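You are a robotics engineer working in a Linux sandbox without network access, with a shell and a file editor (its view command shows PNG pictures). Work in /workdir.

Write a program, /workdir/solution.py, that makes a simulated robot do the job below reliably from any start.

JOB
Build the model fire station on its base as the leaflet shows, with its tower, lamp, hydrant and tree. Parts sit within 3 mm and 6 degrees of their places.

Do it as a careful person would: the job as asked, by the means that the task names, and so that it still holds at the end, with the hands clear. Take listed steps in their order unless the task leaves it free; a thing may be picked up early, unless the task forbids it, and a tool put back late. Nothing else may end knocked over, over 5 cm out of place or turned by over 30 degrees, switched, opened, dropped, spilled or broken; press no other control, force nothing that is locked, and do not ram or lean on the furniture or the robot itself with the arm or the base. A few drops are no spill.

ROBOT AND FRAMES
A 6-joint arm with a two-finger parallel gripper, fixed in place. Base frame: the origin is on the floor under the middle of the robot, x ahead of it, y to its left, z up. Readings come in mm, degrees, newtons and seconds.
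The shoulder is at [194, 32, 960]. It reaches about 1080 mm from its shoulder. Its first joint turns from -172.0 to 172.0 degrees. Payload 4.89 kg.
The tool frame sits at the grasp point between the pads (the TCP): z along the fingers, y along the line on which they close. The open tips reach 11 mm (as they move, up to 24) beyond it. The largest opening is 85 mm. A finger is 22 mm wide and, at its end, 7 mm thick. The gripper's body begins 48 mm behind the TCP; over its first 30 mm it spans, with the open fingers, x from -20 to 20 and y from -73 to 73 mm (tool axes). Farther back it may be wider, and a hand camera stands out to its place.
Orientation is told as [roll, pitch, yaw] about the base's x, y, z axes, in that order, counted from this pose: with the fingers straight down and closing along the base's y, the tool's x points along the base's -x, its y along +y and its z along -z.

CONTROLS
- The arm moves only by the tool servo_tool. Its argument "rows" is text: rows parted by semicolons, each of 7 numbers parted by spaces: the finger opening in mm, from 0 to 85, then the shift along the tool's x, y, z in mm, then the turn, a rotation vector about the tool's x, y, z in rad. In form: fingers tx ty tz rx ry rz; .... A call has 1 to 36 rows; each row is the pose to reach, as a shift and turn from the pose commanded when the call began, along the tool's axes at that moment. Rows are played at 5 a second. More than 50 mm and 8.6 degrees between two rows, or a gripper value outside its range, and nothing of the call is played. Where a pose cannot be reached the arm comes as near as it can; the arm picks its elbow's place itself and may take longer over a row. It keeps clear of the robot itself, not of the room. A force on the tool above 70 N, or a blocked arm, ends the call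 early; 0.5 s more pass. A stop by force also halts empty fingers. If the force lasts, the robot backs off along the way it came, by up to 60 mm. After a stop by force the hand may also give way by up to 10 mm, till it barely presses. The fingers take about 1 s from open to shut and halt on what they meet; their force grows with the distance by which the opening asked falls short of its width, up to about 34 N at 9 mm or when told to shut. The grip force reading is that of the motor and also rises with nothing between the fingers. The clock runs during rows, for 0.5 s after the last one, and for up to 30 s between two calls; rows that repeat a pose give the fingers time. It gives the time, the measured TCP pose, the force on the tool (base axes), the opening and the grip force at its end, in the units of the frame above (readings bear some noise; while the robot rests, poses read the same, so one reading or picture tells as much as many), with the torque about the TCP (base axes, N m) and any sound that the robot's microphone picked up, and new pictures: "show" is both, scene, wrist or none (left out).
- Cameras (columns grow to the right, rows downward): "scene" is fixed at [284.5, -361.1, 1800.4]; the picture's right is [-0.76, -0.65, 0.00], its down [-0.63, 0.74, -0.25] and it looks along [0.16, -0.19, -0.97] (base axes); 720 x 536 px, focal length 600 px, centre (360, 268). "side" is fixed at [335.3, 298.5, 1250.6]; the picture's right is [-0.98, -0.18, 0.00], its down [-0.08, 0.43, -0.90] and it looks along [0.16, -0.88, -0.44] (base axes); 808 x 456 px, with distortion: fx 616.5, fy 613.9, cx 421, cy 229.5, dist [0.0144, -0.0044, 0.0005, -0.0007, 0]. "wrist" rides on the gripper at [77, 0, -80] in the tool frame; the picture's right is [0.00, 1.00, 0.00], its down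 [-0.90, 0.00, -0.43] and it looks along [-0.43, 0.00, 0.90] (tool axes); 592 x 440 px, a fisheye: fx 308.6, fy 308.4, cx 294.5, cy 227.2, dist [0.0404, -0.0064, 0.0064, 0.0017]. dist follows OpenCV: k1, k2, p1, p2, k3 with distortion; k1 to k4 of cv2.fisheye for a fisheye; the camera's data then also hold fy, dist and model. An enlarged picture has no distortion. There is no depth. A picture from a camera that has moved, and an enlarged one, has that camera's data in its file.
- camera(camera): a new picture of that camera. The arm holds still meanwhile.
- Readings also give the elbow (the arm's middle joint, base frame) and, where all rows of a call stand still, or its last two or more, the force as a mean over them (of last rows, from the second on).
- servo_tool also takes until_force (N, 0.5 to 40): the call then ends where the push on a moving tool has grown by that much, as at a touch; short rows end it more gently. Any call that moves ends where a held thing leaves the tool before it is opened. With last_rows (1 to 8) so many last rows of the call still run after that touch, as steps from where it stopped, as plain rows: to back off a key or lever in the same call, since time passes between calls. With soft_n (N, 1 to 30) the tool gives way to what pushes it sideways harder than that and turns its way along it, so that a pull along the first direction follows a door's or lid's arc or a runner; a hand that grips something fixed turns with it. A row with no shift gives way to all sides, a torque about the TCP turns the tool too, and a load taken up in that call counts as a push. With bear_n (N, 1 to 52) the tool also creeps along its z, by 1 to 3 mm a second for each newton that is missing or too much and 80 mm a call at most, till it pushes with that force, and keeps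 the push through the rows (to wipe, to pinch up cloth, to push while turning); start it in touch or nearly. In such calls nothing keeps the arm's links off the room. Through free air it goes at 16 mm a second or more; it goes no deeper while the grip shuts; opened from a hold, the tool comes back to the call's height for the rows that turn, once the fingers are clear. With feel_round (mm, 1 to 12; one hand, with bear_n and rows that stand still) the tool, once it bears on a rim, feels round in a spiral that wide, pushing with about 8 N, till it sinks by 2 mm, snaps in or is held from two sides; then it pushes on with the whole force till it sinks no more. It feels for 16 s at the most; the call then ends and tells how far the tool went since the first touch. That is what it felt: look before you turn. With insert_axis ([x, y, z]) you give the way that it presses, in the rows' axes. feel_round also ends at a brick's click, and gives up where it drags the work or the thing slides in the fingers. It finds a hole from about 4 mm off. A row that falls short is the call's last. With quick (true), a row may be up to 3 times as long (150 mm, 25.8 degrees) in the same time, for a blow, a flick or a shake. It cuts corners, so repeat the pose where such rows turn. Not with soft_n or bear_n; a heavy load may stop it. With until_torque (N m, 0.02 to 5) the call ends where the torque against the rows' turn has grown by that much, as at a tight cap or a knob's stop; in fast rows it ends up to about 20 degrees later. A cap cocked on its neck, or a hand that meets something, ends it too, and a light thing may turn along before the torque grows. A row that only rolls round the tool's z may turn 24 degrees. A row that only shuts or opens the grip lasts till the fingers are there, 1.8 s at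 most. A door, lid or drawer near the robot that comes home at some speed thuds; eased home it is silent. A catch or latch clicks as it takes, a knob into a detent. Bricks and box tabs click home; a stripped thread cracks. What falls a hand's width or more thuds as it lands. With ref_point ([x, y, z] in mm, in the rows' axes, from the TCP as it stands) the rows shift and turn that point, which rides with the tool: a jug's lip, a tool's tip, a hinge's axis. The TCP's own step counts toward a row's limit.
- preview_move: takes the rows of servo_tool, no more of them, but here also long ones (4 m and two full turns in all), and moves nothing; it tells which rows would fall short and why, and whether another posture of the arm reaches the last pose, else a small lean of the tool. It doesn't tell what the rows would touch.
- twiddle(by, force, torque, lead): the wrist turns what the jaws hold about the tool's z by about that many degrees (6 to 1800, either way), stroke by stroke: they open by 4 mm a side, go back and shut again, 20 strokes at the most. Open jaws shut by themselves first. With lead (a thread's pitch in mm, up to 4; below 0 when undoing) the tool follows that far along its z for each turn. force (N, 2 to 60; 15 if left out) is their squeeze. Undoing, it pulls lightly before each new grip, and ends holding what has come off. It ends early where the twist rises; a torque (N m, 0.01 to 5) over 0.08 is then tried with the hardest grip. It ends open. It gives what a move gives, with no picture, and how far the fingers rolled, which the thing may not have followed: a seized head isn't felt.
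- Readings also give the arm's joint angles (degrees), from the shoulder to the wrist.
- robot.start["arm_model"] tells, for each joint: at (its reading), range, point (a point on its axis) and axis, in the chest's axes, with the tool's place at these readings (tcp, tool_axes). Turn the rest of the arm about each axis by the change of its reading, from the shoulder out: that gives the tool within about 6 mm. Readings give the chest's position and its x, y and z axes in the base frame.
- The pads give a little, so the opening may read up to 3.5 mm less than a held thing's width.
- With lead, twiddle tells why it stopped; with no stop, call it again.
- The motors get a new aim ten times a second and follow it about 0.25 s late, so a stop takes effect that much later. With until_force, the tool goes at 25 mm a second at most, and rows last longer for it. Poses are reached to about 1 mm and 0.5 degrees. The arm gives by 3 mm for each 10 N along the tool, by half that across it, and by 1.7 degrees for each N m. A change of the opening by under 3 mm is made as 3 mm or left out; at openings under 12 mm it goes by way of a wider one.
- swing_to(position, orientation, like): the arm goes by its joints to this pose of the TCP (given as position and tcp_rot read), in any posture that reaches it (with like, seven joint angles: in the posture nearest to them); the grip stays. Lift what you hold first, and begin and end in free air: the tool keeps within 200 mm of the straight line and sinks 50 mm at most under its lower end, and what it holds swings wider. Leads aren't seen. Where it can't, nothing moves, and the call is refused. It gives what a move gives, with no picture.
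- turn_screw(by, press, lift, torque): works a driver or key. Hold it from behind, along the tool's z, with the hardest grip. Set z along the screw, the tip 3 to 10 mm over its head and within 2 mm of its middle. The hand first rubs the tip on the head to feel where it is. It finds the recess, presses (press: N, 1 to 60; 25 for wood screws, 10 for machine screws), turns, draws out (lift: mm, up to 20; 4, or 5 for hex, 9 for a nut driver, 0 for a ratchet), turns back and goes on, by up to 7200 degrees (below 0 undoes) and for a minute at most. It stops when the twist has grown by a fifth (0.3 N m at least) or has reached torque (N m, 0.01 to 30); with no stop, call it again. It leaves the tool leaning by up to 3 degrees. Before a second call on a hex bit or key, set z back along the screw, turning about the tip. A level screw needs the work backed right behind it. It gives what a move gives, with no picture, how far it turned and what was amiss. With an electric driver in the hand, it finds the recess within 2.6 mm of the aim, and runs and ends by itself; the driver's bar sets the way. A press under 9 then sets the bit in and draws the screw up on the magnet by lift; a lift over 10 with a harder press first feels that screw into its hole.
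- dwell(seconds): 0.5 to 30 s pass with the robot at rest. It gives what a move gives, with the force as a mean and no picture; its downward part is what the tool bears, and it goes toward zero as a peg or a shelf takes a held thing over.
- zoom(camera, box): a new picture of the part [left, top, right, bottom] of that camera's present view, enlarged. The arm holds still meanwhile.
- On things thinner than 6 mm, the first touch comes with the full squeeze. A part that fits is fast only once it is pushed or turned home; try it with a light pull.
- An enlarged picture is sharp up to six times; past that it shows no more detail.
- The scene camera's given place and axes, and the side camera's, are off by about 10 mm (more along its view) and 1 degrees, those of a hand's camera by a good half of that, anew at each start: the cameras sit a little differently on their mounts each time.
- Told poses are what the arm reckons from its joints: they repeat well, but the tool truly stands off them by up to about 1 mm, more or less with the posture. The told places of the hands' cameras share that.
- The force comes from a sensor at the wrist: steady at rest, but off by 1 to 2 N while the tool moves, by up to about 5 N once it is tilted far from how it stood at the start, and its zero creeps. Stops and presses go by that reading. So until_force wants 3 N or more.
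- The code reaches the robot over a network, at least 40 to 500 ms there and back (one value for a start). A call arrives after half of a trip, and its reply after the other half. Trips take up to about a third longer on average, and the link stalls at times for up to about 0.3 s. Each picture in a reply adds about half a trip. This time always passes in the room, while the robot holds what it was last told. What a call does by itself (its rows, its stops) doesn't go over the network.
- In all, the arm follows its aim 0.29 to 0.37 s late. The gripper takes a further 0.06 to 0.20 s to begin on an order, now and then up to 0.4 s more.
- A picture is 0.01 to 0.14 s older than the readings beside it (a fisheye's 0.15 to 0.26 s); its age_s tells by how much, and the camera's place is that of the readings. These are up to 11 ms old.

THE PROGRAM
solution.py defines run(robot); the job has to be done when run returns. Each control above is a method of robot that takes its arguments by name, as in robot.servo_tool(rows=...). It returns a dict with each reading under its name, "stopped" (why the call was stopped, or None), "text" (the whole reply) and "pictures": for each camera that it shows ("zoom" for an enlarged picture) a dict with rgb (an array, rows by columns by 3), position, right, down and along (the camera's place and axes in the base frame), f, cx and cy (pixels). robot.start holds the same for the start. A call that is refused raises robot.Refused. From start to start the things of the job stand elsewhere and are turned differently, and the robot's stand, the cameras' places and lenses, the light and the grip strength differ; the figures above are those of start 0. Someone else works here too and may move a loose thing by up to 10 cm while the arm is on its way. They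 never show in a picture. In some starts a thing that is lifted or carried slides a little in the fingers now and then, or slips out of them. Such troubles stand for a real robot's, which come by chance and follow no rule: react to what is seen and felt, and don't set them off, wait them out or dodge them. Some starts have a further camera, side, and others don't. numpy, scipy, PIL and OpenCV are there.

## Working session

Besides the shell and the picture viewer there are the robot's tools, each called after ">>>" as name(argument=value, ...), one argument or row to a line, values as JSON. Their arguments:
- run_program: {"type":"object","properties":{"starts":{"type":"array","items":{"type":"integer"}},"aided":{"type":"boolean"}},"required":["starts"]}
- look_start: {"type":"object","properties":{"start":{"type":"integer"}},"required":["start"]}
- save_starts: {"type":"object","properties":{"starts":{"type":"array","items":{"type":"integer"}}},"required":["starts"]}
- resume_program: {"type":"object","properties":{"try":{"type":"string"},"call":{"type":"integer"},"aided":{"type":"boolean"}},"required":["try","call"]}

Start 0 reads:
clock: 0.0
position: [292.8, -399.9, 1023.1]
tcp_rot: [0.0, 0.0, 0.0]
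ft_force: [0.0, 0.0, 0.0]
ft_torque: [0.0, 0.0, 0.0]
grip_width: 85.2
grasp_force: 0.1
joint angles: [-76.7, -4.2, 0.0, 111.8, 107.7, 90.0, -76.7]
elbow: [59.9, 32.0, 1384.0]
chest position: [-0.0, 0.0, 960.1]
chest axes: [[1.0, 0.0004, 0.0], [-0.0004, 1.0, 0.0], [0.0, 0.0, 1.0]]
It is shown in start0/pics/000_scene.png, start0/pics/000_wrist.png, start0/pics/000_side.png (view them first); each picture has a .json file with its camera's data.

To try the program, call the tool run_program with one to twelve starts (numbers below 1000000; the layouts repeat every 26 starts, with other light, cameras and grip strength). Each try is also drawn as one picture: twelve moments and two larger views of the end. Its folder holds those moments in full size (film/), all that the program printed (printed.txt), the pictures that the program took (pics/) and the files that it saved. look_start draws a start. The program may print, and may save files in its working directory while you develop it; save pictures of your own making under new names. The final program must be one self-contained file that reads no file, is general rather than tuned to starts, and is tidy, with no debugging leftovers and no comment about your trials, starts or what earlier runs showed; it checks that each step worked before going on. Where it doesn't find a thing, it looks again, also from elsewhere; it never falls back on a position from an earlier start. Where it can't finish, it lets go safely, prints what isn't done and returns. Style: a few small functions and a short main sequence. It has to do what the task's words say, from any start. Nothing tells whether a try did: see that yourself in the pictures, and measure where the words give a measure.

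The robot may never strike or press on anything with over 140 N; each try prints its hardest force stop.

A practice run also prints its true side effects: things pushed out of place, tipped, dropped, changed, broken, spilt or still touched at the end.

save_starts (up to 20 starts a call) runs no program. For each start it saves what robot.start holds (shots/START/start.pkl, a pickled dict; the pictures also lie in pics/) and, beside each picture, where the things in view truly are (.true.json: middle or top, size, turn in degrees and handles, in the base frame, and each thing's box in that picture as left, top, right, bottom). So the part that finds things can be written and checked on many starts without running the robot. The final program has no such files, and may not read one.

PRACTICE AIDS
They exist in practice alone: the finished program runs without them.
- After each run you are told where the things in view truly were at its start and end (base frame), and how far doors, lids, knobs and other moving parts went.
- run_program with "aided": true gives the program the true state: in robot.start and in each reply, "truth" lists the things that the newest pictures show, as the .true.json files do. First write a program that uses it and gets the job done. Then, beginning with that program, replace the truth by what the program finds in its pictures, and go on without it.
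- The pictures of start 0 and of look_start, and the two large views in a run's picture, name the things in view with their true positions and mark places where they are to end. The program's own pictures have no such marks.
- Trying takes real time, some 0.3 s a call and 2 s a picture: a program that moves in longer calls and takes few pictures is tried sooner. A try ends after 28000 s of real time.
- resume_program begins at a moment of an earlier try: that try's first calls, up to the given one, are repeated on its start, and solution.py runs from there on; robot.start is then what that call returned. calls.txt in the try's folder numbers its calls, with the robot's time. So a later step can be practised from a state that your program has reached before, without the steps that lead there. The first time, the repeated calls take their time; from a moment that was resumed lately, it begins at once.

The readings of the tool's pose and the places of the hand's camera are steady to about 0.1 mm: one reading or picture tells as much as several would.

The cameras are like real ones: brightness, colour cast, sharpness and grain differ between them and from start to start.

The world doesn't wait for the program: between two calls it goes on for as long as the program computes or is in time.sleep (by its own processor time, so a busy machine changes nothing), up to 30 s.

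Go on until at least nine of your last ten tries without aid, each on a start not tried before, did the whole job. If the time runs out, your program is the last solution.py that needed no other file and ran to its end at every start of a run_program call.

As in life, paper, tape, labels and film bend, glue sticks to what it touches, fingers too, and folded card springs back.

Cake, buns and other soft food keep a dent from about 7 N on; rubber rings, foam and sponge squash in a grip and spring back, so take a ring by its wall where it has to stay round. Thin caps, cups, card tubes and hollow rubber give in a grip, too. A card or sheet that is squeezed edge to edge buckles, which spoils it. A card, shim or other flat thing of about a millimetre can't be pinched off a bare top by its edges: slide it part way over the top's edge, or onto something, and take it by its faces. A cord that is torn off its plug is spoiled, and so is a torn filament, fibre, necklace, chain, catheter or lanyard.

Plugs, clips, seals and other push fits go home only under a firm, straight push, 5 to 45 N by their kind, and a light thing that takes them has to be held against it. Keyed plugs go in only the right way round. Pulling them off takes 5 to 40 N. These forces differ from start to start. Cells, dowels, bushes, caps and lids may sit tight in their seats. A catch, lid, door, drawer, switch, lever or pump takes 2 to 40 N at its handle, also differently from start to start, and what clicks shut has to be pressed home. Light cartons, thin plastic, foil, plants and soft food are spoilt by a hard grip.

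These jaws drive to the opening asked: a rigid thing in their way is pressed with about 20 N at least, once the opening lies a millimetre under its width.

```bash
cd /workdir && ls -laR . | head -50 && cat start0/pics/*.json && nproc && free -g && python3 -c "import cv2, numpy, scipy; print(cv2.__version__, numpy.__version__, scipy.__version__)"
```

```text
.:
total 16
drwxr-xr-x  4 agent agent 4096 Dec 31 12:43 .
drwxr-xr-x 22 root  root  4096 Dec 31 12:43 ..
drwxr-xr-x  2 agent agent 4096 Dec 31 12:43 pics
drwxr-xr-x  3 agent agent 4096 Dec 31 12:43 start0

./pics:
total 8
drwxr-xr-x 2 agent agent 4096 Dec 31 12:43 .
drwxr-xr-x 4 agent agent 4096 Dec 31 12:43 ..

./start0:
total 12
drwxr-xr-x 3 agent agent 4096 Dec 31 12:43 .
drwxr-xr-x 4 agent agent 4096 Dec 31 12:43 ..
drwxr-xr-x 2 agent agent 4096 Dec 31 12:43 pics

./start0/pics:
total 1468
drwxr-xr-x 2 agent agent   4096 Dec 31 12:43 .
drwxr-xr-x 3 agent agent   4096 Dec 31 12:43 ..
-rw-r--r-- 1 agent agent    197 Jan  1  1970 000_scene.json
-rw-r--r-- 1 agent agent 663890 Jan  1  1970 000_scene.png
-rw-r--r-- 1 agent agent    274 Jan  1  1970 000_side.json
-rw-r--r-- 1 agent agent 483741 Jan  1  1970 000_side.png
-rw-r--r-- 1 agent agent    268 Jan  1  1970 000_wrist.json
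-rw-r--r-- 1 agent agent 326470 Jan  1  1970 000_wrist.png
{"position": [284.5, -361.1, 1800.4], "right": [-0.7618, -0.6478, 0.0], "down": [-0.6274, 0.7378, -0.2492], "along": [0.1615, -0.1899, -0.9684], "f": 599.5, "cx": 360.0, "cy": 268.0, "age_s": 0.07}{"position": [335.3, 298.5, 1250.6], "right": [-0.984, -0.1784, 0.0], "down": [-0.0787, 0.4342, -0.8973], "along": [0.1601, -0.883, -0.4413], "f": 616.5, "cx": 421.0, "cy": 229.5, "fy": 613.9, "dist": [0.0144, -0.0044, 0.0005, -0.0007, 0], "model": "radial", "age_s": 0.063}{"position": [216.1, -399.9, 1102.2], "right": [0.0004, 1.0, 0.0002], "down": [0.9023, -0.0004, 0.431], "along": [0.431, 0.0001, -0.9023], "f": 308.6, "cx": 294.5, "cy": 227.2, "fy": 308.4, "dist": [0.0404, -0.0064, 0.0064, 0.0017], "model": "fisheye", "age_s": 0.216}2
               total        used        free      shared  buff/cache   available
Mem:               3           0           3           0           0           3
Swap:              0           0           0
4.12.0 2.3.5 1.16.1
```

View /workdir/start0/pics/000_scene.png

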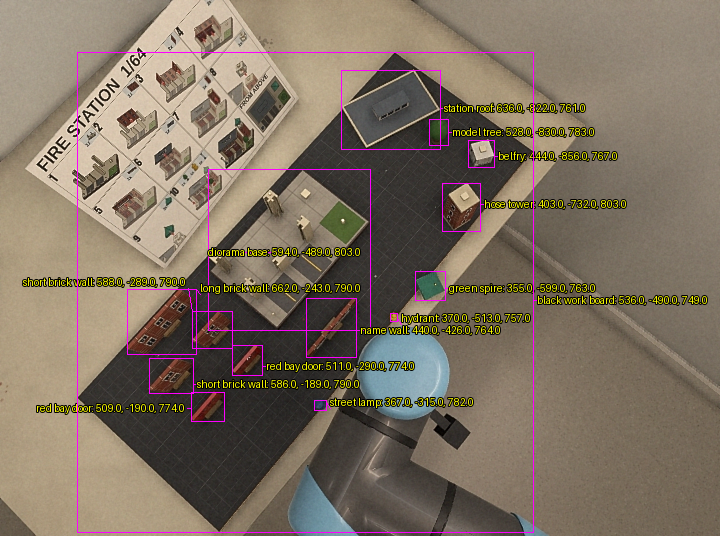

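View /workdir/start0/pics/000_wrist.png

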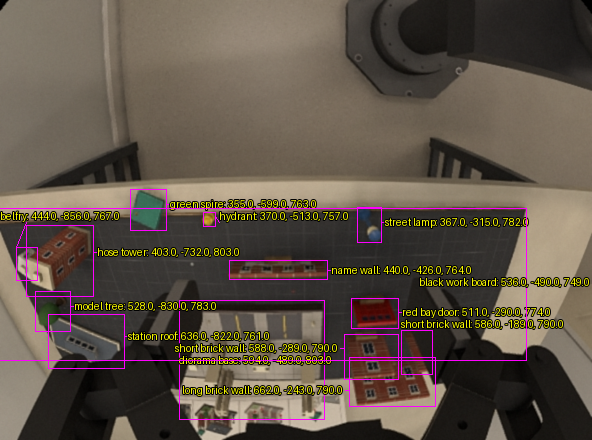

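View /workdir/start0/pics/000_side.png

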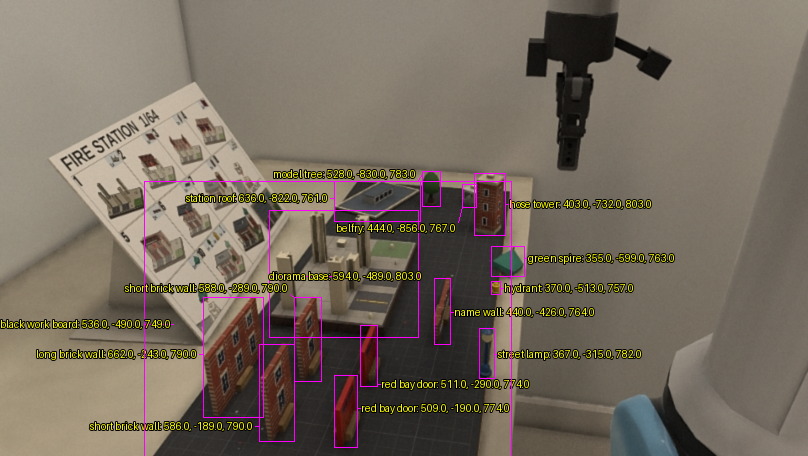

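>>> save_starts(
  starts=[0,1,2,3,4,5,6,7,8,9,10,11],
)

```text
shots/0: start.pkl, pics/000_scene.true.json, pics/000_wrist.true.json, pics/000_side.true.json
shots/1: start.pkl, pics/000_scene.true.json, pics/000_wrist.true.json, pics/000_side.true.json
shots/2: start.pkl, pics/000_scene.true.json, pics/000_wrist.true.json, pics/000_side.true.json
shots/3: start.pkl, pics/000_scene.true.json, pics/000_wrist.true.json, pics/000_side.true.json
shots/4: start.pkl, pics/000_scene.true.json, pics/000_wrist.true.json, pics/000_side.true.json
shots/5: start.pkl, pics/000_scene.true.json, pics/000_wrist.true.json, pics/000_side.true.json
shots/6: start.pkl, pics/000_scene.true.json, pics/000_wrist.true.json, pics/000_side.true.json
shots/7: start.pkl, pics/000_scene.true.json, pics/000_wrist.true.json, pics/000_side.true.json
shots/8: start.pkl, pics/000_scene.true.json, pics/000_wrist.true.json, pics/000_side.true.json
shots/9: start.pkl, pics/000_scene.true.json, pics/000_wrist.true.json, pics/000_side.true.json
shots/10: start.pkl, pics/000_scene.true.json, pics/000_wrist.true.json, pics/000_side.true.json
shots/11: start.pkl, pics/000_scene.true.json, pics/000_wrist.true.json, pics/000_side.true.json
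```

>>> look_start(
  start=1,
)

```text
clock: 0.0
position: [473.4, -385.0, 1099.3]
tcp_rot: [0.1, 0.0, 0.0]
ft_force: [0.0, 0.0, 0.0]
ft_torque: [0.0, 0.0, 0.0]
grip_width: 85.2
grasp_force: 0.1
joint angles: [-56.7, 8.0, 0.0, 87.8, 95.7, 90.0, -56.7]
elbow: [97.9, -46.0, 1381.0]
chest position: [-0.1, 0.1, 960.1]
chest axes: [[1.0, 0.0004, 0.0], [-0.0004, 1.0, 0.0], [0.0, 0.0, 1.0]]
pictures: runs/002_start1/pics/000_scene.png, runs/002_start1/pics/000_wrist.png, runs/002_start1/pics/000_side.png
```

```bash
cd /workdir && ls -R shots/0 && cat shots/0/pics/000_scene.true.json && python3 -c "
import pickle
d=pickle.load(open('shots/0/start.pkl','rb'))
for k,v in d.items():
    if k=='pictures':
        for c,p in v.items(): print(c,{a:(b if a!='rgb' else b.shape) for a,b in p.items()})
    else: print(k,repr(v))
"
```

```text
shots/0:
pics
start.pkl

shots/0/pics:
000_scene.json
000_scene.png
000_scene.true.json
000_side.json
000_side.png
000_side.true.json
000_wrist.json
000_wrist.png
000_wrist.true.json
{"time_s": 0.0, "things": [{"name": "diorama base", "centre": [594.0, -489.0, 803.0], "size": [256.0, 164.0, 110.0], "yaw": -89.0, "tilt": 0, "foot_top_z": [748.0, 857.0], "box": [208, 169, 370, 330]}, {"name": "long brick wall", "centre": [662.0, -243.0, 790.0], "size": [126.0, 6.0, 84.0], "yaw": -89.0, "tilt": 0, "foot_top_z": [748.0, 832.0], "box": [127, 289, 196, 354]}, {"name": "short brick wall", "centre": [588.0, -289.0, 790.0], "size": [63.0, 6.0, 84.0], "yaw": -89.0, "tilt": 0, "foot_top_z": [748.0, 832.0], "box": [192, 311, 232, 348]}, {"name": "short brick wall", "centre": [586.0, -189.0, 790.0], "size": [63.0, 6.0, 84.0], "yaw": -89.0, "tilt": 0, "foot_top_z": [748.0, 832.0], "box": [149, 358, 193, 393]}, {"name": "red bay door", "centre": [511.0, -290.0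, 774.0], "size": [56.0, 6.0, 52.0], "yaw": -89.0, "tilt": 0, "foot_top_z": [748.0, 800.0], "box": [232, 345, 262, 375]}, {"name": "red bay door", "centre": [509.0, -190.0, 774.0], "size": [56.0, 6.0, 52.0], "yaw": -89.0, "tilt": 0, "foot_top_z": [748.0, 800.0], "box": [191, 392, 224, 421]}, {"name": "name wall", "centre": [440.0, -426.0, 764.0], "size": [126.0, 6.0, 32.0], "yaw": -89.0, "tilt": 0, "foot_top_z": [748.0, 780.0], "box": [306, 298, 356, 357]}, {"name": "station roof", "centre": [636.0, -822.0, 761.0], "size": [162.0, 99.0, 26.0], "yaw": 70.0, "tilt": 0, "foot_top_z": [748.0, 774.0], "box": [341, 70, 440, 149]}, {"name": "hose tower", "centre": [403.0, -732.0, 803.0], "size": [38.0, 38.0, 111.0], "yaw": -106.0, "tilt": 0, "foot_top_z": [748.0, 859.0], "box": [442, 183, 480, 231]}, {"name": "belfry", "centre": [444.0, -856.0, 767.0], "size": [34.0, 34.0, 38.0], "yaw": -34.0, "tilt": 0, "foot_top_z": [748.0, 786.0], "box": [468, 140, 494, 167]}, {"name": "green spire", "centre": [355.0, -599.0, 763.0], "size": [40.0, 40.0, 35.0], "yaw": -113.0, "tilt": 13, "foot_top_z": [740.0, 786.0], "box": [415, 271, 445, 300]}, {"name": "street lamp", "centre": [367.0, -315.0, 782.0], "size": [17.0, 17.0, 68.0], "yaw": 110.0, "tilt": 0, "foot_top_z": [748.0, 816.0], "box": [314, 400, 326, 410]}, {"name": "hydrant", "centre": [370.0, -513.0, 757.0], "size": [13.0, 13.0, 18.0], "yaw": -37.0, "tilt": 0, "foot_top_z": [748.0, 766.0], "box": [390, 313, 397, 321]}, {"name": "model tree", "centre": [528.0, -830.0, 783.0], "size": [36.0, 34.0, 70.0], "yaw": -94.0, "tilt": 0, "foot_top_z": [748.0, 818.0], "box": [429, 119, 448, 145]}, {"name": "black work board", "centre": [536.0, -490.0, 749.0], "size": [880.0, 340.0, 19.0], "yaw": -89.0, "tilt": 0, "foot_top_z": [740.0, 759.0], "box":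 [77, 52, 533, 532]}]}stopped None
text 'clock: 0.0\nposition: [292.8, -399.9, 1023.1]\ntcp_rot: [0.0, 0.0, 0.0]\nft_force: [0.0, 0.0, 0.0]\nft_torque: [0.0, 0.0, 0.0]\ngrip_width: 85.2\ngrasp_force: 0.1\njoint angles: [-76.7, -4.2, 0.0, 111.8, 107.7, 90.0, -76.7]\nelbow: [59.9, 32.0, 1384.0]\nchest position: [-0.0, 0.0, 960.1]\nchest axes: [[1.0, 0.0004, 0.0], [-0.0004, 1.0, 0.0], [0.0, 0.0, 1.0]]'
clock 0.0
position [292.8, -399.9, 1023.1]
tcp_rot [0.0, 0.0, 0.0]
ft_force [0.0, 0.0, 0.0]
ft_torque [0.0, 0.0, 0.0]
grip_width 85.2
grasp_force 0.1
joint angles [-76.7, -4.2, 0.0, 111.8, 107.7, 90.0, -76.7]
elbow [59.9, 32.0, 1384.0]
chest position [-0.0, 0.0, 960.1]
chest axes [[1.0, 0.0004, 0.0], [-0.0004, 1.0, 0.0], [0.0, 0.0, 1.0]]
scene {'position': array([ 284.5, -361.1, 1800.4]), 'right': array([-0.7618, -0.6478,  0.    ]), 'down': array([-0.6274,  0.7378, -0.2492]), 'along': array([ 0.1615, -0.1899, -0.9684]), 'f': 599.5, 'cx': 360.0, 'cy': 268.0, 'age_s': 0.07, 'rgb': (536, 720, 3)}
wrist {'position': array([ 216.1, -399.9, 1102.2]), 'right': array([4.e-04, 1.e+00, 2.e-04]), 'down': array([ 9.023e-01, -4.000e-04,  4.310e-01]), 'along': array([ 4.310e-01,  1.000e-04, -9.023e-01]), 'f': 308.6, 'cx': 294.5, 'cy': 227.2, 'fy': 308.4, 'dist': array([ 0.0404, -0.0064,  0.0064,  0.0017]), 'model': 'fisheye', 'age_s': 0.216, 'rgb': (440, 592, 3)}
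side {'position': array([ 335.3,  298.5, 1250.6]), 'right': array([-0.984 , -0.1784,  0.    ]), 'down': array([-0.0787,  0.4342, -0.8973]), 'along': array([ 0.1601, -0.883 , -0.4413]), 'f': 616.5, 'cx': 421.0, 'cy': 229.5, 'fy': 613.9, 'dist': array([ 0.0144, -0.0044,  0.0005, -0.0007,  0.    ]), 'model': 'radial', 'age_s': 0.063, 'rgb': (456, 808, 3)}
arm_model {'at': [-76.67, -4.16, 0.0, 111.8, 107.67, 89.98, -76.66], 'range': [[-170.0, 170.0], [-95.0, 112.0], [0.0, 0.0], [2.0, 164.0], [-66.0, 273.0], [-170.0, 170.0], [-175.0, 175.0]], 'point': [[60.0, 0.0, 0.0], [194.3, 31.8, 0.0], [194.3, 31.8, 0.0], [59.7, 31.6, 423.9], [145.9, -331.9, 305.1], [269.4, -302.6, 305.1], [292.6, -400.0, 205.1]], 'axis': [[0.0, 0.0, 1.0], [0.973, 0.2306, 0.0], [0.0, 0.0, 0.0], [0.973, 0.2306, 0.0], [-0.973, -0.2306, 0.0], [-0.2306, 0.973, -0.0005], [0.0005, -0.0004, -1.0]], 'slides': [False, False, False, False, False, False, False], 'tcp': [292.6, -400.0, 63.1], 'tool_axes': [[-1.0, 0.0001, -0.0005], [0.0001, 1.0, -0.0004], [0.0005, -0.0004, -1.0]]}
```

View /workdir/runs/002_start1/pics/000_scene.png

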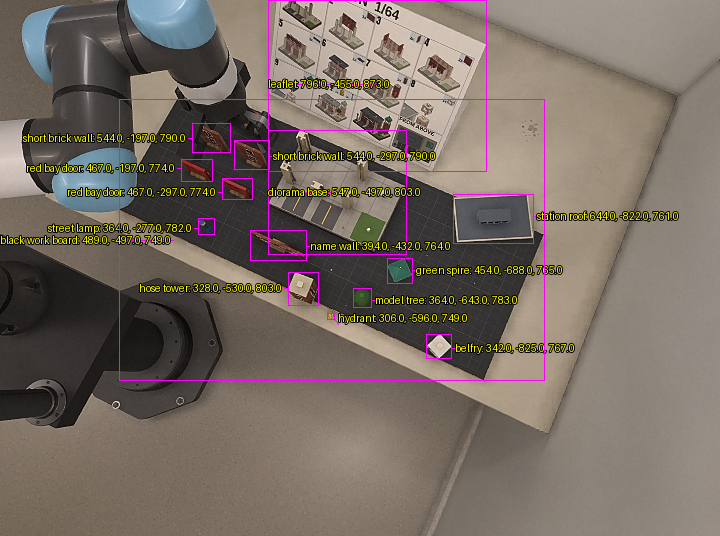

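>>> save_starts(
  starts=[12,13,14,15,16,17,18,19,20,21,22,23,24,25],
)

```text
shots/12: start.pkl, pics/000_scene.true.json, pics/000_wrist.true.json, pics/000_side.true.json
shots/13: start.pkl, pics/000_scene.true.json, pics/000_wrist.true.json, pics/000_side.true.json
shots/14: start.pkl, pics/000_scene.true.json, pics/000_wrist.true.json, pics/000_side.true.json
shots/15: start.pkl, pics/000_scene.true.json, pics/000_wrist.true.json, pics/000_side.true.json
shots/16: start.pkl, pics/000_scene.true.json, pics/000_wrist.true.json, pics/000_side.true.json
shots/17: start.pkl, pics/000_scene.true.json, pics/000_wrist.true.json, pics/000_side.true.json
shots/18: start.pkl, pics/000_scene.true.json, pics/000_wrist.true.json, pics/000_side.true.json
shots/19: start.pkl, pics/000_scene.true.json, pics/000_wrist.true.json, pics/000_side.true.json
shots/20: start.pkl, pics/000_scene.true.json, pics/000_wrist.true.json, pics/000_side.true.json
shots/21: start.pkl, pics/000_scene.true.json, pics/000_wrist.true.json, pics/000_side.true.json
shots/22: start.pkl, pics/000_scene.true.json, pics/000_wrist.true.json, pics/000_side.true.json
shots/23: start.pkl, pics/000_scene.true.json, pics/000_wrist.true.json, pics/000_side.true.json
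shots/24: start.pkl, pics/000_scene.true.json, pics/000_wrist.true.json, pics/000_side.true.json
shots/25: start.pkl, pics/000_scene.true.json, pics/000_wrist.true.json, pics/000_side.true.json
```

```bash
cd /workdir && mkdir -p dev && cat > dev/tab.py <<'E'
import json,pickle,glob,numpy as np
def things(s):
    out={}
    for f in glob.glob(f'shots/{s}/pics/*.true.json'):
        for t in json.load(open(f))['things']:
            out[(t['name'],tuple(t['centre']))]=t
    return list(out.values())
if __name__=='__main__':
  for s in range(26):
    d=pickle.load(open(f'shots/{s}/start.pkl','rb'))
    T=things(s)
    b=[t for t in T if t['name']=='diorama base'][0]
    print('==',s,d['position'],d['tcp_rot'],d['chest position'],d['joint angles'],list(d['pictures']), 'scene',d['pictures']['scene']['position'], d['pictures']['scene']['f'],d['pictures']['scene']['rgb'].shape, d['pictures']['wrist']['f'],d['pictures']['wrist']['rgb'].shape)
    print('  base',b['centre'],b['yaw'],b['size'],b['foot_top_z'])
    a=np.radians(b['yaw']);R=np.array([[np.cos(a),np.sin(a)],[-np.sin(a),np.cos(a)]])
    if s<6:
      for t in sorted(T,key=lambda t:t['name']):
        p=R@(np.array(t['centre'][:2])-b['centre'][:2])
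        print('   %-18s'%t['name'],p.round(),t['size'],(t['yaw']-b['yaw']+180)%360-180,t['tilt'],t['foot_top_z'], [k for k in t if k not in('name','centre','size','yaw','tilt','foot_top_z','box')])
E
python3 dev/tab.py
```

```text
== 0 [292.8, -399.9, 1023.1] [0.0, 0.0, 0.0] [-0.0, 0.0, 960.1] [-76.7, -4.2, 0.0, 111.8, 107.7, 90.0, -76.7] ['scene', 'wrist', 'side'] scene [ 284.5 -361.1 1800.4] 599.5 (536, 720, 3) 308.6 (440, 592, 3)
  base [594.0, -489.0, 803.0] -89.0 [256.0, 164.0, 110.0] [748.0, 857.0]
   belfry             [ 364. -156.] [34.0, 34.0, 38.0] 55.0 0 [748.0, 786.0] []
   black work board   [ -0. -58.] [880.0, 340.0, 19.0] 0.0 0 [740.0, 759.0] []
   diorama base       [0. 0.] [256.0, 164.0, 110.0] 0.0 0 [748.0, 857.0] []
   green spire        [ 106. -241.] [40.0, 40.0, 35.0] -24.0 13 [740.0, 786.0] []
   hose tower         [ 240. -195.] [38.0, 38.0, 111.0] -17.0 0 [748.0, 859.0] []
   hydrant            [  20. -224.] [13.0, 13.0, 18.0] 52.0 0 [748.0, 766.0] []
   long brick wall    [-245.   72.] [126.0, 6.0, 84.0] 0.0 0 [748.0, 832.0] []
   model tree         [340. -72.] [36.0, 34.0, 70.0] -5.0 0 [748.0, 818.0] []
   name wall          [ -66. -153.] [126.0, 6.0, 32.0] 0.0 0 [748.0, 780.0] []
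   red bay door       [-200.  -80.] [56.0, 6.0, 52.0] 0.0 0 [748.0, 800.0] []
   red bay door       [-300.  -80.] [56.0, 6.0, 52.0] 0.0 0 [748.0, 800.0] []
   short brick wall   [-200.   -3.] [63.0, 6.0, 84.0] 0.0 0 [748.0, 832.0] []
   short brick wall   [-300.   -3.] [63.0, 6.0, 84.0] 0.0 0 [748.0, 832.0] []
   station roof       [334.  36.] [162.0, 99.0, 26.0] 159.0 0 [748.0, 774.0] []
   street lamp        [-178. -224.] [17.0, 17.0, 68.0] -161.0 0 [748.0, 816.0] []
== 1 [473.4, -385.0, 1099.3] [0.1, 0.0, 0.0] [-0.1, 0.1, 960.1] [-56.7, 8.0, 0.0, 87.8, 95.7, 90.0, -56.7] ['scene', 'wrist', 'side'] scene [ 224.4 -712.5 1849.4] 523.0 (536, 720, 3) 308.6 (440, 592, 3)
  base [547.0, -497.0, 803.0] -90.0 [256.0, 164.0, 110.0] [748.0, 857.0]
   belfry             [ 328. -205.] [34.0, 34.0, 38.0] 68.0 0 [748.0, 786.0] []
   black work board   [ -0. -58.] [880.0, 340.0, 19.0] 0.0 0 [740.0, 759.0] []
   diorama base       [0. 0.] [256.0, 164.0, 110.0] 0.0 0 [748.0, 857.0] []
   green spire        [191. -93.] [40.0, 40.0, 35.0] -42.0 0 [748.0, 783.0] []
   hose tower         [  33. -219.] [38.0, 38.0, 111.0] -86.0 0 [748.0, 859.0] []
   hydrant            [  99. -241.] [13.0, 13.0, 18.0] 148.0 0 [740.0, 758.0] []
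   leaflet            [-42. 249.] [420.0, 193.0, 265.0] -2.0 0 [740.0, 1005.0] []
   long brick wall    [-245.   72.] [126.0, 6.0, 84.0] 0.0 0 [748.0, 832.0] []
   model tree         [ 146. -183.] [36.0, 34.0, 70.0] 145.0 0 [748.0, 818.0] []
   name wall          [ -65. -153.] [126.0, 6.0, 32.0] 0.0 0 [748.0, 780.0] []
   red bay door       [-200.  -80.] [56.0, 6.0, 52.0] 0.0 0 [748.0, 800.0] []
   red bay door       [-300.  -80.] [56.0, 6.0, 52.0] 0.0 0 [748.0, 800.0] []
   short brick wall   [-200.   -3.] [63.0, 6.0, 84.0] 0.0 0 [748.0, 832.0] []
   short brick wall   [-300.   -3.] [63.0, 6.0, 84.0] 0.0 0 [748.0, 832.0] []
   station roof       [325.  97.] [162.0, 99.0, 26.0] -152.0 0 [748.0, 774.0] []
   street lamp        [-220. -183.] [17.0, 17.0, 68.0] -124.0 0 [748.0, 816.0] []
== 2 [-15.6, -560.1, 1002.6] [0.0, 0.0, 0.0] [-0.0, -0.1, 960.1] [-111.4, 10.9, 0.0, 98.9, 109.8, 90.0, -111.4] ['scene', 'wrist', 'side'] scene [ 237.6 -557.5 1845.3] 533.4 (536, 720, 3) 308.6 (440, 592, 3)
  base [546.0, -476.0, 803.0] -89.0 [256.0, 164.0, 110.0] [748.0, 857.0]
   belfry             [ 252. -224.] [34.0, 34.0, 38.0] -103.0 0 [748.0, 786.0] []
   diorama base       [0. 0.] [256.0, 164.0, 110.0] 0.0 0 [748.0, 857.0] []
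   green spire        [ 171. -112.] [40.0, 40.0, 35.0] 108.0 0 [748.0, 783.0] []
   hose tower         [365. -87.] [38.0, 38.0, 111.0] 46.0 0 [748.0, 859.0] []
   hydrant            [ 178. -212.] [13.0, 13.0, 18.0] 56.0 0 [748.0, 766.0] []
   long brick wall    [-245.   72.] [126.0, 6.0, 84.0] 0.0 0 [748.0, 832.0] []
   model tree         [ 128. -187.] [36.0, 34.0, 70.0] 119.0 0 [748.0, 818.0] []
   name wall          [ -65. -153.] [126.0, 6.0, 32.0] 0.0 0 [748.0, 780.0] []
   red bay door       [-199.  -81.] [56.0, 6.0, 52.0] 0.0 0 [748.0, 800.0] []
   red bay door       [-299.  -80.] [56.0, 6.0, 52.0] 0.0 0 [748.0, 800.0] []
   short brick wall   [-200.   -4.] [63.0, 6.0, 84.0] 0.0 0 [748.0, 832.0] []
   short brick wall   [-300.   -3.] [63.0, 6.0, 84.0] 0.0 0 [748.0, 832.0] []
   station roof       [301.  39.] [162.0, 99.0, 26.0] -88.0 0 [748.0, 774.0] []
   street lamp        [-150. -197.] [17.0, 17.0, 68.0] -53.0 0 [748.0, 816.0] []
== 3 [549.8, -253.9, 1100.5] [-0.1, 0.0, 0.1] [-0.2, -0.2, 960.0] [-41.4, 6.1, 0.0, 89.8, 96.0, 90.1, -41.5] ['scene', 'wrist', 'side'] scene [ 183.8 -645.9 1806.2] 570.5 (536, 720, 3) 308.6 (440, 592, 3)
  base [547.0, -547.0, 803.0] -90.0 [256.0, 164.0, 110.0] [748.0, 857.0]
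   belfry             [ 211. -220.] [34.0, 34.0, 38.0] -4.0 0 [748.0, 786.0] []
   diorama base       [0. 0.] [256.0, 164.0, 110.0] 0.0 0 [748.0, 857.0] []
   green spire        [ 109. -139.] [40.0, 40.0, 35.0] 58.0 0 [748.0, 783.0] []
   hose tower         [ 373. -116.] [38.0, 38.0, 111.0] 82.0 0 [748.0, 859.0] []
   hydrant            [  65. -239.] [13.0, 13.0, 18.0] -63.0 0 [740.0, 758.0] []
   long brick wall    [-245.   72.] [126.0, 6.0, 84.0] 0.0 0 [748.0, 832.0] []
   model tree         [-143. -193.] [36.0, 34.0, 70.0] 82.0 0 [748.0, 818.0] []
   name wall          [ -65. -153.] [126.0, 6.0, 32.0] 0.0 0 [748.0, 780.0] []
   red bay door       [-200.  -80.] [56.0, 6.0, 52.0] 0.0 0 [748.0, 800.0] []
   red bay door       [-300.  -80.] [56.0, 6.0, 52.0] 0.0 0 [748.0, 800.0] []
   short brick wall   [-200.   -3.] [63.0, 6.0, 84.0] 0.0 0 [748.0, 832.0] []
   short brick wall   [-300.   -3.] [63.0, 6.0, 84.0] 0.0 0 [748.0, 832.0] []
   station roof       [318.  46.] [162.0, 99.0, 26.0] -163.0 0 [748.0, 774.0] []
   street lamp        [-190. -147.] [17.0, 17.0, 68.0] 107.0 0 [748.0, 816.0] []
== 4 [72.1, -471.2, 1093.2] [0.0, 0.0, 0.1] [0.0, -0.0, 960.1] [-105.1, -5.0, 0.0, 102.1, 97.1, 90.0, -105.1] ['scene', 'wrist', 'side'] scene [ 244.7 -362.7 1825.5] 611.2 (536, 720, 3) 308.6 (440, 592, 3)
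  base [497.0, -497.0, 803.0] -90.0 [256.0, 164.0, 110.0] [748.0, 857.0]
   belfry             [242. -43.] [34.0, 34.0, 38.0] 10.0 0 [748.0, 786.0] []
   diorama base       [0. 0.] [256.0, 164.0, 110.0] 0.0 0 [748.0, 857.0] []
   green spire        [ 364. -138.] [40.0, 40.0, 35.0] 95.0 0 [748.0, 783.0] []
   hose tower         [ 202. -131.] [38.0, 38.0, 111.0] -40.0 0 [748.0, 859.0] []
   hydrant            [ -27. -243.] [13.0, 13.0, 18.0] 113.0 0 [740.0, 758.0] []
   long brick wall    [-245.   72.] [126.0, 6.0, 84.0] 0.0 0 [748.0, 832.0] []
   model tree         [  56. -153.] [36.0, 34.0, 70.0] -161.0 0 [748.0, 818.0] []
   name wall          [ -65. -153.] [126.0, 6.0, 32.0] 0.0 0 [748.0, 780.0] []
   red bay door       [-200.  -80.] [56.0, 6.0, 52.0] 0.0 0 [748.0, 800.0] []
   red bay door       [-300.  -80.] [56.0, 6.0, 52.0] 0.0 0 [748.0, 800.0] []
   short brick wall   [-200.   -3.] [63.0, 6.0, 84.0] 0.0 0 [748.0, 832.0] []
   short brick wall   [-300.   -3.] [63.0, 6.0, 84.0] 0.0 0 [748.0, 832.0] []
   station roof       [317.  90.] [162.0, 99.0, 26.0] 14.0 0 [748.0, 774.0] []
   street lamp        [-247. -180.] [17.0, 17.0, 68.0] 115.0 0 [748.0, 816.0] []
== 5 [346.5, -405.0, 1049.7] [0.0, 0.0, 0.0] [-0.0, -0.1, 960.2] [-70.4, -0.4, 0.0, 104.2, 103.8, 90.0, -70.4] ['scene', 'wrist', 'side'] scene [ 322.4 -860.2 1787.8] 611.2 (536, 720, 3) 308.6 (440, 592, 3)
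  base [647.0, -497.0, 803.0] -90.0 [256.0, 164.0, 110.0] [748.0, 857.0]
   belfry             [  17. -209.] [34.0, 34.0, 38.0] -48.0 0 [748.0, 786.0] []
   black work board   [ -0. -58.] [880.0, 340.0, 19.0] 0.0 0 [740.0, 759.0] []
   diorama base       [0. 0.] [256.0, 164.0, 110.0] 0.0 0 [748.0, 857.0] []
   green spire        [ 148. -173.] [40.0, 40.0, 35.0] -67.0 0 [748.0, 783.0] []
   hose tower         [ -72. -226.] [38.0, 38.0, 111.0] 84.0 0 [748.0, 859.0] []
   hydrant            [-152.  -78.] [13.0, 13.0, 18.0] 97.0 0 [748.0, 766.0] []
   long brick wall    [-245.   72.] [126.0, 6.0, 84.0] 0.0 0 [748.0, 832.0] []
   model tree         [ 290. -214.] [36.0, 34.0, 70.0] -92.0 0 [748.0, 818.0] []
   name wall          [ -65. -153.] [126.0, 6.0, 32.0] 0.0 0 [748.0, 780.0] []
   red bay door       [-200.  -80.] [56.0, 6.0, 52.0] 0.0 0 [748.0, 800.0] []
   red bay door       [-300.  -80.] [56.0, 6.0, 52.0] 0.0 0 [748.0, 800.0] []
   short brick wall   [-200.   -3.] [63.0, 6.0, 84.0] 0.0 0 [748.0, 832.0] []
   short brick wall   [-300.   -3.] [63.0, 6.0, 84.0] 0.0 0 [748.0, 832.0] []
   station roof       [332.  29.] [162.0, 99.0, 26.0] -22.0 0 [748.0, 774.0] []
   street lamp        [204. -68.] [17.0, 17.0, 68.0] 30.0 0 [748.0, 816.0] []
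== 6 [558.5, 49.0, 1014.2] [0.0, 0.0, 0.0] [-0.1, 0.0, 960.0] [-9.9, 1.6, 0.0, 107.5, 109.1, 90.0, -9.9] ['scene', 'wrist', 'side'] scene [ 363.2 -421.  1869.8] 683.7 (536, 720, 3) 308.6 (440, 592, 3)
  base [642.0, -452.0, 803.0] -89.0 [256.0, 164.0, 110.0] [748.0, 857.0]
== 7 [455.5, -152.0, 995.7] [0.0, 0.0, 0.1] [-0.0, 0.1, 960.0] [-39.5, -8.5, 0.0, 119.8, 111.3, 90.0, -39.5] ['scene', 'wrist', 'side'] scene [ 156.1 -596.9 1793. ] 681.9 (536, 720, 3) 308.6 (440, 592, 3)
  base [541.0, -433.0, 803.0] -89.0 [256.0, 164.0, 110.0] [748.0, 857.0]
== 8 [547.8, 119.0, 1095.9] [0.0, -0.1, 0.1] [0.0, 0.0, 959.9] [-1.8, -0.8, 0.0, 97.7, 97.0, 90.0, -1.9] ['scene', 'wrist', 'side'] scene [ 338.5 -359.7 1878.1] 656.6 (536, 720, 3) 308.6 (440, 592, 3)
  base [697.0, -397.0, 803.0] -90.0 [256.0, 164.0, 110.0] [748.0, 857.0]
== 9 [14.1, -643.3, 1056.9] [0.0, 0.0, 0.0] [-0.0, -0.2, 959.9] [-106.1, 19.8, 0.0, 79.2, 98.9, 90.0, -106.1] ['scene', 'wrist', 'side'] scene [ 208.3 -751.2 1816.2] 581.0 (536, 720, 3) 308.6 (440, 592, 3)
  base [497.0, -497.0, 803.0] -90.0 [256.0, 164.0, 110.0] [748.0, 857.0]
== 10 [550.0, -81.0, 1038.9] [0.0, 0.0, 0.0] [-0.0, 0.0, 960.0] [-25.1, 0.1, 0.0, 105.4, 105.4, 90.0, -25.1] ['scene', 'wrist', 'side'] scene [ 174.5 -428.6 1876.4] 715.0 (536, 720, 3) 308.6 (440, 592, 3)
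  base [494.0, -512.0, 803.0] -90.0 [256.0, 164.0, 110.0] [748.0, 857.0]
== 11 [213.8, -419.8, 1035.6] [0.0, 0.0, 0.0] [-0.1, 0.0, 960.1] [-87.3, -7.0, 0.0, 112.4, 105.5, 90.0, -87.3] ['scene', 'wrist', 'side'] scene [ 287.9 -456.  1782.4] 542.9 (536, 720, 3) 308.6 (440, 592, 3)
  base [545.0, -545.0, 803.0] -89.0 [256.0, 164.0, 110.0] [748.0, 857.0]
== 12 [400.2, -235.5, 1095.4] [0.0, 0.0, 0.0] [0.0, 0.1, 960.0] [-53.6, -13.5, 0.0, 108.7, 95.2, 90.0, -53.6] ['scene', 'wrist', 'side'] scene [ 125.9 -849.1 2048.5] 662.7 (536, 720, 3) 308.6 (440, 592, 3)
  base [550.0, -447.0, 803.0] -90.0 [256.0, 164.0, 110.0] [748.0, 857.0]
== 13 [171.8, -505.0, 1080.6] [-0.2, 0.0, 0.1] [0.0, 0.0, 960.1] [-92.5, 1.6, 0.0, 97.5, 99.3, 90.0, -92.6] ['scene', 'wrist', 'side'] scene [ 451.1 -504.1 1801.3] 500.1 (536, 720, 3) 308.6 (440, 592, 3)
  base [700.0, -446.0, 803.0] -90.0 [256.0, 164.0, 110.0] [748.0, 857.0]
== 14 [418.4, -181.5, 1069.8] [-0.1, 0.1, -0.2] [-0.0, -0.1, 960.0] [-46.3, -14.8, 0.0, 113.4, 98.7, 90.2, -46.1] ['scene', 'wrist', 'side'] scene [ 176.1 -546.7 1782. ] 736.3 (536, 720, 3) 308.6 (440, 592, 3)
  base [597.0, -347.0, 803.0] -90.0 [256.0, 164.0, 110.0] [748.0, 857.0]
== 15 [555.2, 75.7, 1023.3] [-0.1, 0.0, 0.0] [-0.1, 0.0, 960.1] [-6.8, 1.2, 0.0, 106.5, 107.8, 90.1, -6.8] ['scene', 'wrist', 'side'] scene [ 312.2 -386.4 1885.2] 703.4 (536, 720, 3) 308.6 (440, 592, 3)
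  base [601.0, -385.0, 803.0] -90.0 [256.0, 164.0, 110.0] [748.0, 857.0]
== 16 [494.8, -74.8, 1021.1] [0.0, 0.0, 0.1] [-0.0, 0.0, 959.9] [-27.5, -7.2, 0.0, 114.8, 107.6, 90.0, -27.6] ['scene', 'wrist', 'side'] scene [ 178.3 -421.4 1777.7] 736.3 (536, 720, 3) 308.6 (440, 592, 3)
  base [656.0, -356.0, 803.0] 77.0 [256.0, 164.0, 110.0] [748.0, 857.0]
== 17 [496.1, -371.6, 1024.4] [0.0, 0.0, 0.0] [-0.1, 0.0, 960.0] [-54.0, 11.0, 0.0, 95.4, 106.4, 90.0, -53.9] ['scene', 'wrist', 'side'] scene [ 668.8 -645.3 1772.7] 531.0 (536, 720, 3) 308.6 (440, 592, 3)
  base [597.0, -397.0, 803.0] -90.0 [256.0, 164.0, 110.0] [748.0, 857.0]
== 18 [444.1, -206.1, 1064.2] [0.0, 0.1, 0.0] [0.1, 0.1, 959.9] [-46.1, -9.5, 0.0, 110.2, 100.6, 90.0, -46.1] ['scene', 'wrist', 'side'] scene [ 168.7 -674.8 1777.1] 646.5 (536, 720, 3) 308.6 (440, 592, 3)
  base [499.0, -452.0, 803.0] -90.0 [256.0, 164.0, 110.0] [748.0, 857.0]
== 19 [520.6, -189.9, 1097.2] [0.0, 0.0, 0.1] [0.1, 0.0, 960.1] [-38.0, -1.3, 0.0, 98.0, 96.7, 90.0, -38.1] ['scene', 'wrist', 'side'] scene [  85.6 -521.3 2154.1] 736.3 (536, 720, 3) 308.6 (440, 592, 3)
  base [491.0, -577.0, 803.0] -90.0 [256.0, 164.0, 110.0] [748.0, 857.0]
== 20 [463.8, -227.0, 1078.3] [0.0, 0.1, 0.1] [-0.1, 0.0, 960.0] [-46.1, -5.9, 0.0, 105.0, 99.1, 90.1, -46.2] ['scene', 'wrist', 'side'] scene [ 219.8 -736.4 1767.4] 441.5 (536, 720, 3) 308.6 (440, 592, 3)
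  base [598.0, -445.0, 803.0] -91.0 [256.0, 164.0, 110.0] [748.0, 857.0]
== 21 [403.9, -388.5, 1093.6] [0.0, 0.0, 0.0] [-0.1, 0.0, 960.0] [-63.5, 1.7, 0.0, 95.5, 97.2, 90.0, -63.5] ['scene', 'wrist', 'side'] scene [ 205.5 -639.2 1753.4] 722.5 (536, 720, 3) 308.6 (440, 592, 3)
  base [483.0, -430.0, 803.0] -89.0 [256.0, 164.0, 110.0] [748.0, 857.0]
== 22 [235.8, -367.3, 1025.9] [0.1, 0.0, 0.0] [-0.0, 0.0, 960.1] [-83.7, -12.6, 0.0, 118.3, 105.7, 90.0, -83.6] ['scene', 'wrist', 'side'] scene [  68.  -650.1 1759.7] 736.3 (536, 720, 3) 308.6 (440, 592, 3)
  base [558.0, -526.0, 803.0] -84.0 [256.0, 164.0, 110.0] [748.0, 857.0]
== 23 [474.5, -415.1, 1088.9] [0.0, 0.0, 0.0] [-0.0, -0.0, 959.9] [-58.3, 11.1, 0.0, 85.6, 96.7, 90.0, -58.3] ['scene', 'wrist', 'side'] scene [ 819.7 -622.7 1768.6] 560.6 (536, 720, 3) 308.6 (440, 592, 3)
  base [646.0, -428.0, 803.0] -89.0 [256.0, 164.0, 110.0] [748.0, 857.0]
== 24 [588.5, -254.1, 1018.2] [-0.1, -0.2, -0.1] [0.1, -0.1, 959.9] [-38.9, 12.9, 0.0, 94.0, 107.1, 89.9, -38.9] ['scene', 'wrist', 'side'] scene [ 323.3 -548.5 1755.2] 617.3 (536, 720, 3) 308.6 (440, 592, 3)
  base [645.0, -515.0, 803.0] -90.0 [256.0, 164.0, 110.0] [748.0, 857.0]
== 25 [525.0, -291.6, 1064.0] [0.0, 0.0, 0.0] [0.0, -0.1, 960.0] [-46.2, 6.5, 0.0, 94.8, 101.2, 90.0, -46.2] ['scene', 'wrist', 'side'] scene [ 701.7 -467.7 1835.2] 554.0 (536, 720, 3) 308.6 (440, 592, 3)
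  base [647.0, -397.0, 803.0] -90.0 [256.0, 164.0, 110.0] [748.0, 857.0]
```

```bash
cd /workdir && sed -i 's/if s<6:/if s>=6:/' dev/tab.py && python3 - <<'E'
import sys; sys.path.insert(0,'dev')
from tab import *
short={'belfry':'bel','green spire':'spi','hose tower':'tow','hydrant':'hyd','model tree':'tree','station roof':'roof','street lamp':'lamp','long brick wall':'L','short brick wall':'S','red bay door':'D','name wall':'N','leaflet':'leaf','black work board':'brd'}
for s in range(26):
    T=things(s)
    b=[t for t in T if t['name']=='diorama base'][0]
    a=np.radians(b['yaw']);R=np.array([[np.cos(a),np.sin(a)],[-np.sin(a),np.cos(a)]])
    o=[];w=[]
    for t in sorted(T,key=lambda t:t['name']):
        if t is b: continue
        p=R@(np.array(t['centre'][:2])-b['centre'][:2])
        n=short.get(t['name'],t['name'])
        if n in 'LSDN': w.append('%s%d,%d/%d'%(n,p[0],p[1],(t['yaw']-b['yaw']+180)%360-180))
        else: o.append('%s(%d,%d,%d%s)'%(n,p[0],p[1],t['foot_top_z'][0]-748,' T%d'%t['tilt'] if t['tilt'] else ''))
    print(s,b['centre'],b['yaw'],' '.join(o))
    if s in(16,22): print('    ',' '.join(w))
E
python3 - <<'E'
from PIL import Image
import pickle
for k in range(2):
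    im=Image.new('RGB',(480*4,358*4))
    for i in range(13):
        d=pickle.load(open(f'/workdir/shots/{k*13+i}/start.pkl','rb'))
        im.paste(Image.fromarray(d['pictures']['scene']['rgb']).resize((480,358)),(i%4*480,i//4*358))
    im.save(f'/workdir/dev/m{k}.png')
E
```

```text
0 [594.0, -489.0, 803.0] -89.0 bel(364,-156,0) brd(0,-58,-8) spi(105,-240,-8 T13) tow(239,-195,0) hyd(20,-224,0) tree(339,-71,0) roof(333,36,0) lamp(-177,-223,0)
1 [547.0, -497.0, 803.0] -90.0 bel(328,-205,0) brd(0,-58,-8) spi(191,-93,0) tow(32,-219,0) hyd(98,-241,-8) leaf(-41,249,-8) tree(146,-183,0) roof(325,96,0) lamp(-220,-183,0)
2 [546.0, -476.0, 803.0] -89.0 bel(252,-224,0) spi(171,-112,0) tow(364,-87,0) hyd(178,-212,0) tree(127,-187,0) roof(300,38,0) lamp(-150,-197,0)
3 [547.0, -547.0, 803.0] -90.0 bel(211,-220,0) spi(108,-139,0) tow(373,-116,0) hyd(64,-239,-8) tree(-143,-193,0) roof(318,45,0) lamp(-190,-147,0)
4 [497.0, -497.0, 803.0] -90.0 bel(242,-43,0) spi(364,-138,0) tow(202,-131,0) hyd(-27,-243,-8) tree(55,-153,0) roof(317,89,0) lamp(-247,-179,0)
5 [647.0, -497.0, 803.0] -90.0 bel(16,-209,0) brd(0,-58,-8) spi(148,-173,0) tow(-72,-226,0) hyd(-152,-77,0) tree(290,-214,0) roof(332,28,0) lamp(204,-68,0)
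6 [642.0, -452.0, 803.0] -89.0 bel(186,-171,0) spi(250,-101,0) tow(128,-207,0) hyd(367,-121,0) tree(6,-206,0) roof(281,61,0) lamp(-115,-215,0)
7 [541.0, -433.0, 803.0] -89.0 bel(44,-120,0) brd(0,-57,-8) spi(348,-140,0) tow(5,-215,0) hyd(195,-218,0) tree(348,-201,0) roof(336,46,0) lamp(66,-175,0)
8 [697.0, -397.0, 803.0] -90.0 bel(374,-78,0) spi(212,-66,0) tow(140,-227,0) hyd(39,-118,0) tree(93,-159,0) roof(339,52,0) lamp(-176,-190,0)
9 [497.0, -497.0, 803.0] -90.0 bel(239,-88,0) spi(306,-219,0) tow(-57,-199,0) hyd(-16,-103,0) tree(180,-120,0) roof(280,63,0) lamp(-185,-177,0)
10 [494.0, -512.0, 803.0] -90.0 bel(235,-214,0) spi(51,-202,0) tow(324,-194,0) hyd(-208,-203,0) tree(-59,-116,0) roof(335,-7,0) lamp(120,-201,0)
11 [545.0, -545.0, 803.0] -89.0 bel(344,-175,0) brd(0,-58,-8) spi(242,-127,0) tow(96,-202,0) hyd(230,-54,0) tree(-126,-191,0) roof(239,37,0) lamp(325,-52,0)
12 [550.0, -447.0, 803.0] -90.0 bel(338,-154,0) brd(0,-58,-8) spi(202,-182,0) tow(122,-192,0) hyd(281,-227,0) tree(20,-202,0) roof(250,41,0) lamp(-263,-175,0)
13 [700.0, -446.0, 803.0] -90.0 bel(281,-217,0) spi(338,-105,0) tow(94,-167,0) hyd(-15,-128,0) tree(215,-81,0) roof(246,18,0) lamp(-256,-36,0)
14 [597.0, -347.0, 803.0] -90.0 bel(35,-117,0) brd(0,-58,-8) spi(109,-143,0) tow(186,-41,0) hyd(-62,-189,0) tree(302,-174,0) roof(297,106,0) lamp(179,-237,-8)
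15 [601.0, -385.0, 803.0] -90.0 bel(335,-91,0) spi(259,-64,0) tow(349,-205,0) hyd(2,-238,-8) tree(93,-147,0) roof(319,103,0) lamp(143,-213,0)
16 [656.0, -356.0, 803.0] 77.0 bel(-256,38,0) brd(-6,67,-8) spi(-186,210,-8 T14) tow(-382,73,0) hyd(5,254,-10 T89) tree(-304,190,-8) roof(-293,-147,0) lamp(123,219,0)
     L261,-4/-167 N35,174/-167 D183,133/-167 D281,156/-167 S200,58/-167 S298,81/-167
17 [597.0, -397.0, 803.0] -90.0 bel(188,-212,0) brd(0,-58,-8) spi(299,-242,-8 T13) tow(252,-117,0) hyd(99,-235,-8) leaf(89,260,-8) tree(-16,-206,0) roof(299,24,0) lamp(134,-222,0)
18 [499.0, -452.0, 803.0] -90.0 bel(228,-27,0) brd(0,-58,-8) spi(-49,-224,0) tow(65,-212,0) hyd(173,-35,0) leaf(-72,276,-8) tree(172,-194,0) roof(282,97,0) lamp(314,-158,0)
19 [491.0, -577.0, 803.0] -90.0 bel(218,-97,0) spi(192,-234,-8 T15) tow(340,-115,0) hyd(-34,-107,0) tree(191,-31,0) roof(349,13,0) lamp(-284,-178,0)
20 [598.0, -445.0, 803.0] -91.0 bel(313,-236,-8 T16) brd(0,-58,-8) spi(131,-203,0) tow(375,-89,0) hyd(-123,-108,0) tree(195,-217,0) roof(312,18,0) lamp(314,-126,0)
21 [483.0, -430.0, 803.0] -89.0 bel(53,-165,0) brd(-1,-57,-8) spi(322,-73,0) tow(134,-175,0) hyd(153,-65,0) tree(200,-185,0) roof(249,39,0) lamp(-190,-33,0)
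22 [558.0, -526.0, 803.0] -84.0 bel(209,-106,0) brd(13,-70,-8) spi(356,-179,0) tow(240,-198,0) hyd(14,-131,0) tree(139,-144,0) roof(344,-10,0) lamp(-158,-155,0)
     L-216,84/-6 N-60,-158/-6 D-187,-71/-6 D-286,-61/-6 S-179,4/-6 S-278,15/-6
23 [646.0, -428.0, 803.0] -89.0 bel(321,-155,0) brd(0,-58,-8) spi(142,-184,0) tow(79,-180,0) hyd(-126,-176,0) tree(14,-222,0) roof(283,80,0) lamp(207,-39,0)
24 [645.0, -515.0, 803.0] -90.0 bel(88,-147,0) brd(0,-58,-8) spi(319,-241,-8 T12) tow(164,-181,0) hyd(-4,-186,0) leaf(-19,266,-8) tree(333,-47,0) roof(250,42,0) lamp(351,-104,0)
25 [647.0, -397.0, 803.0] -90.0 bel(202,-134,0) brd(0,-58,-8) spi(371,-85,0) tow(361,-155,0) hyd(214,-239,-8) leaf(-73,260,-8) tree(9,-218,0) roof(315,101,0) lamp(85,-203,0)
```

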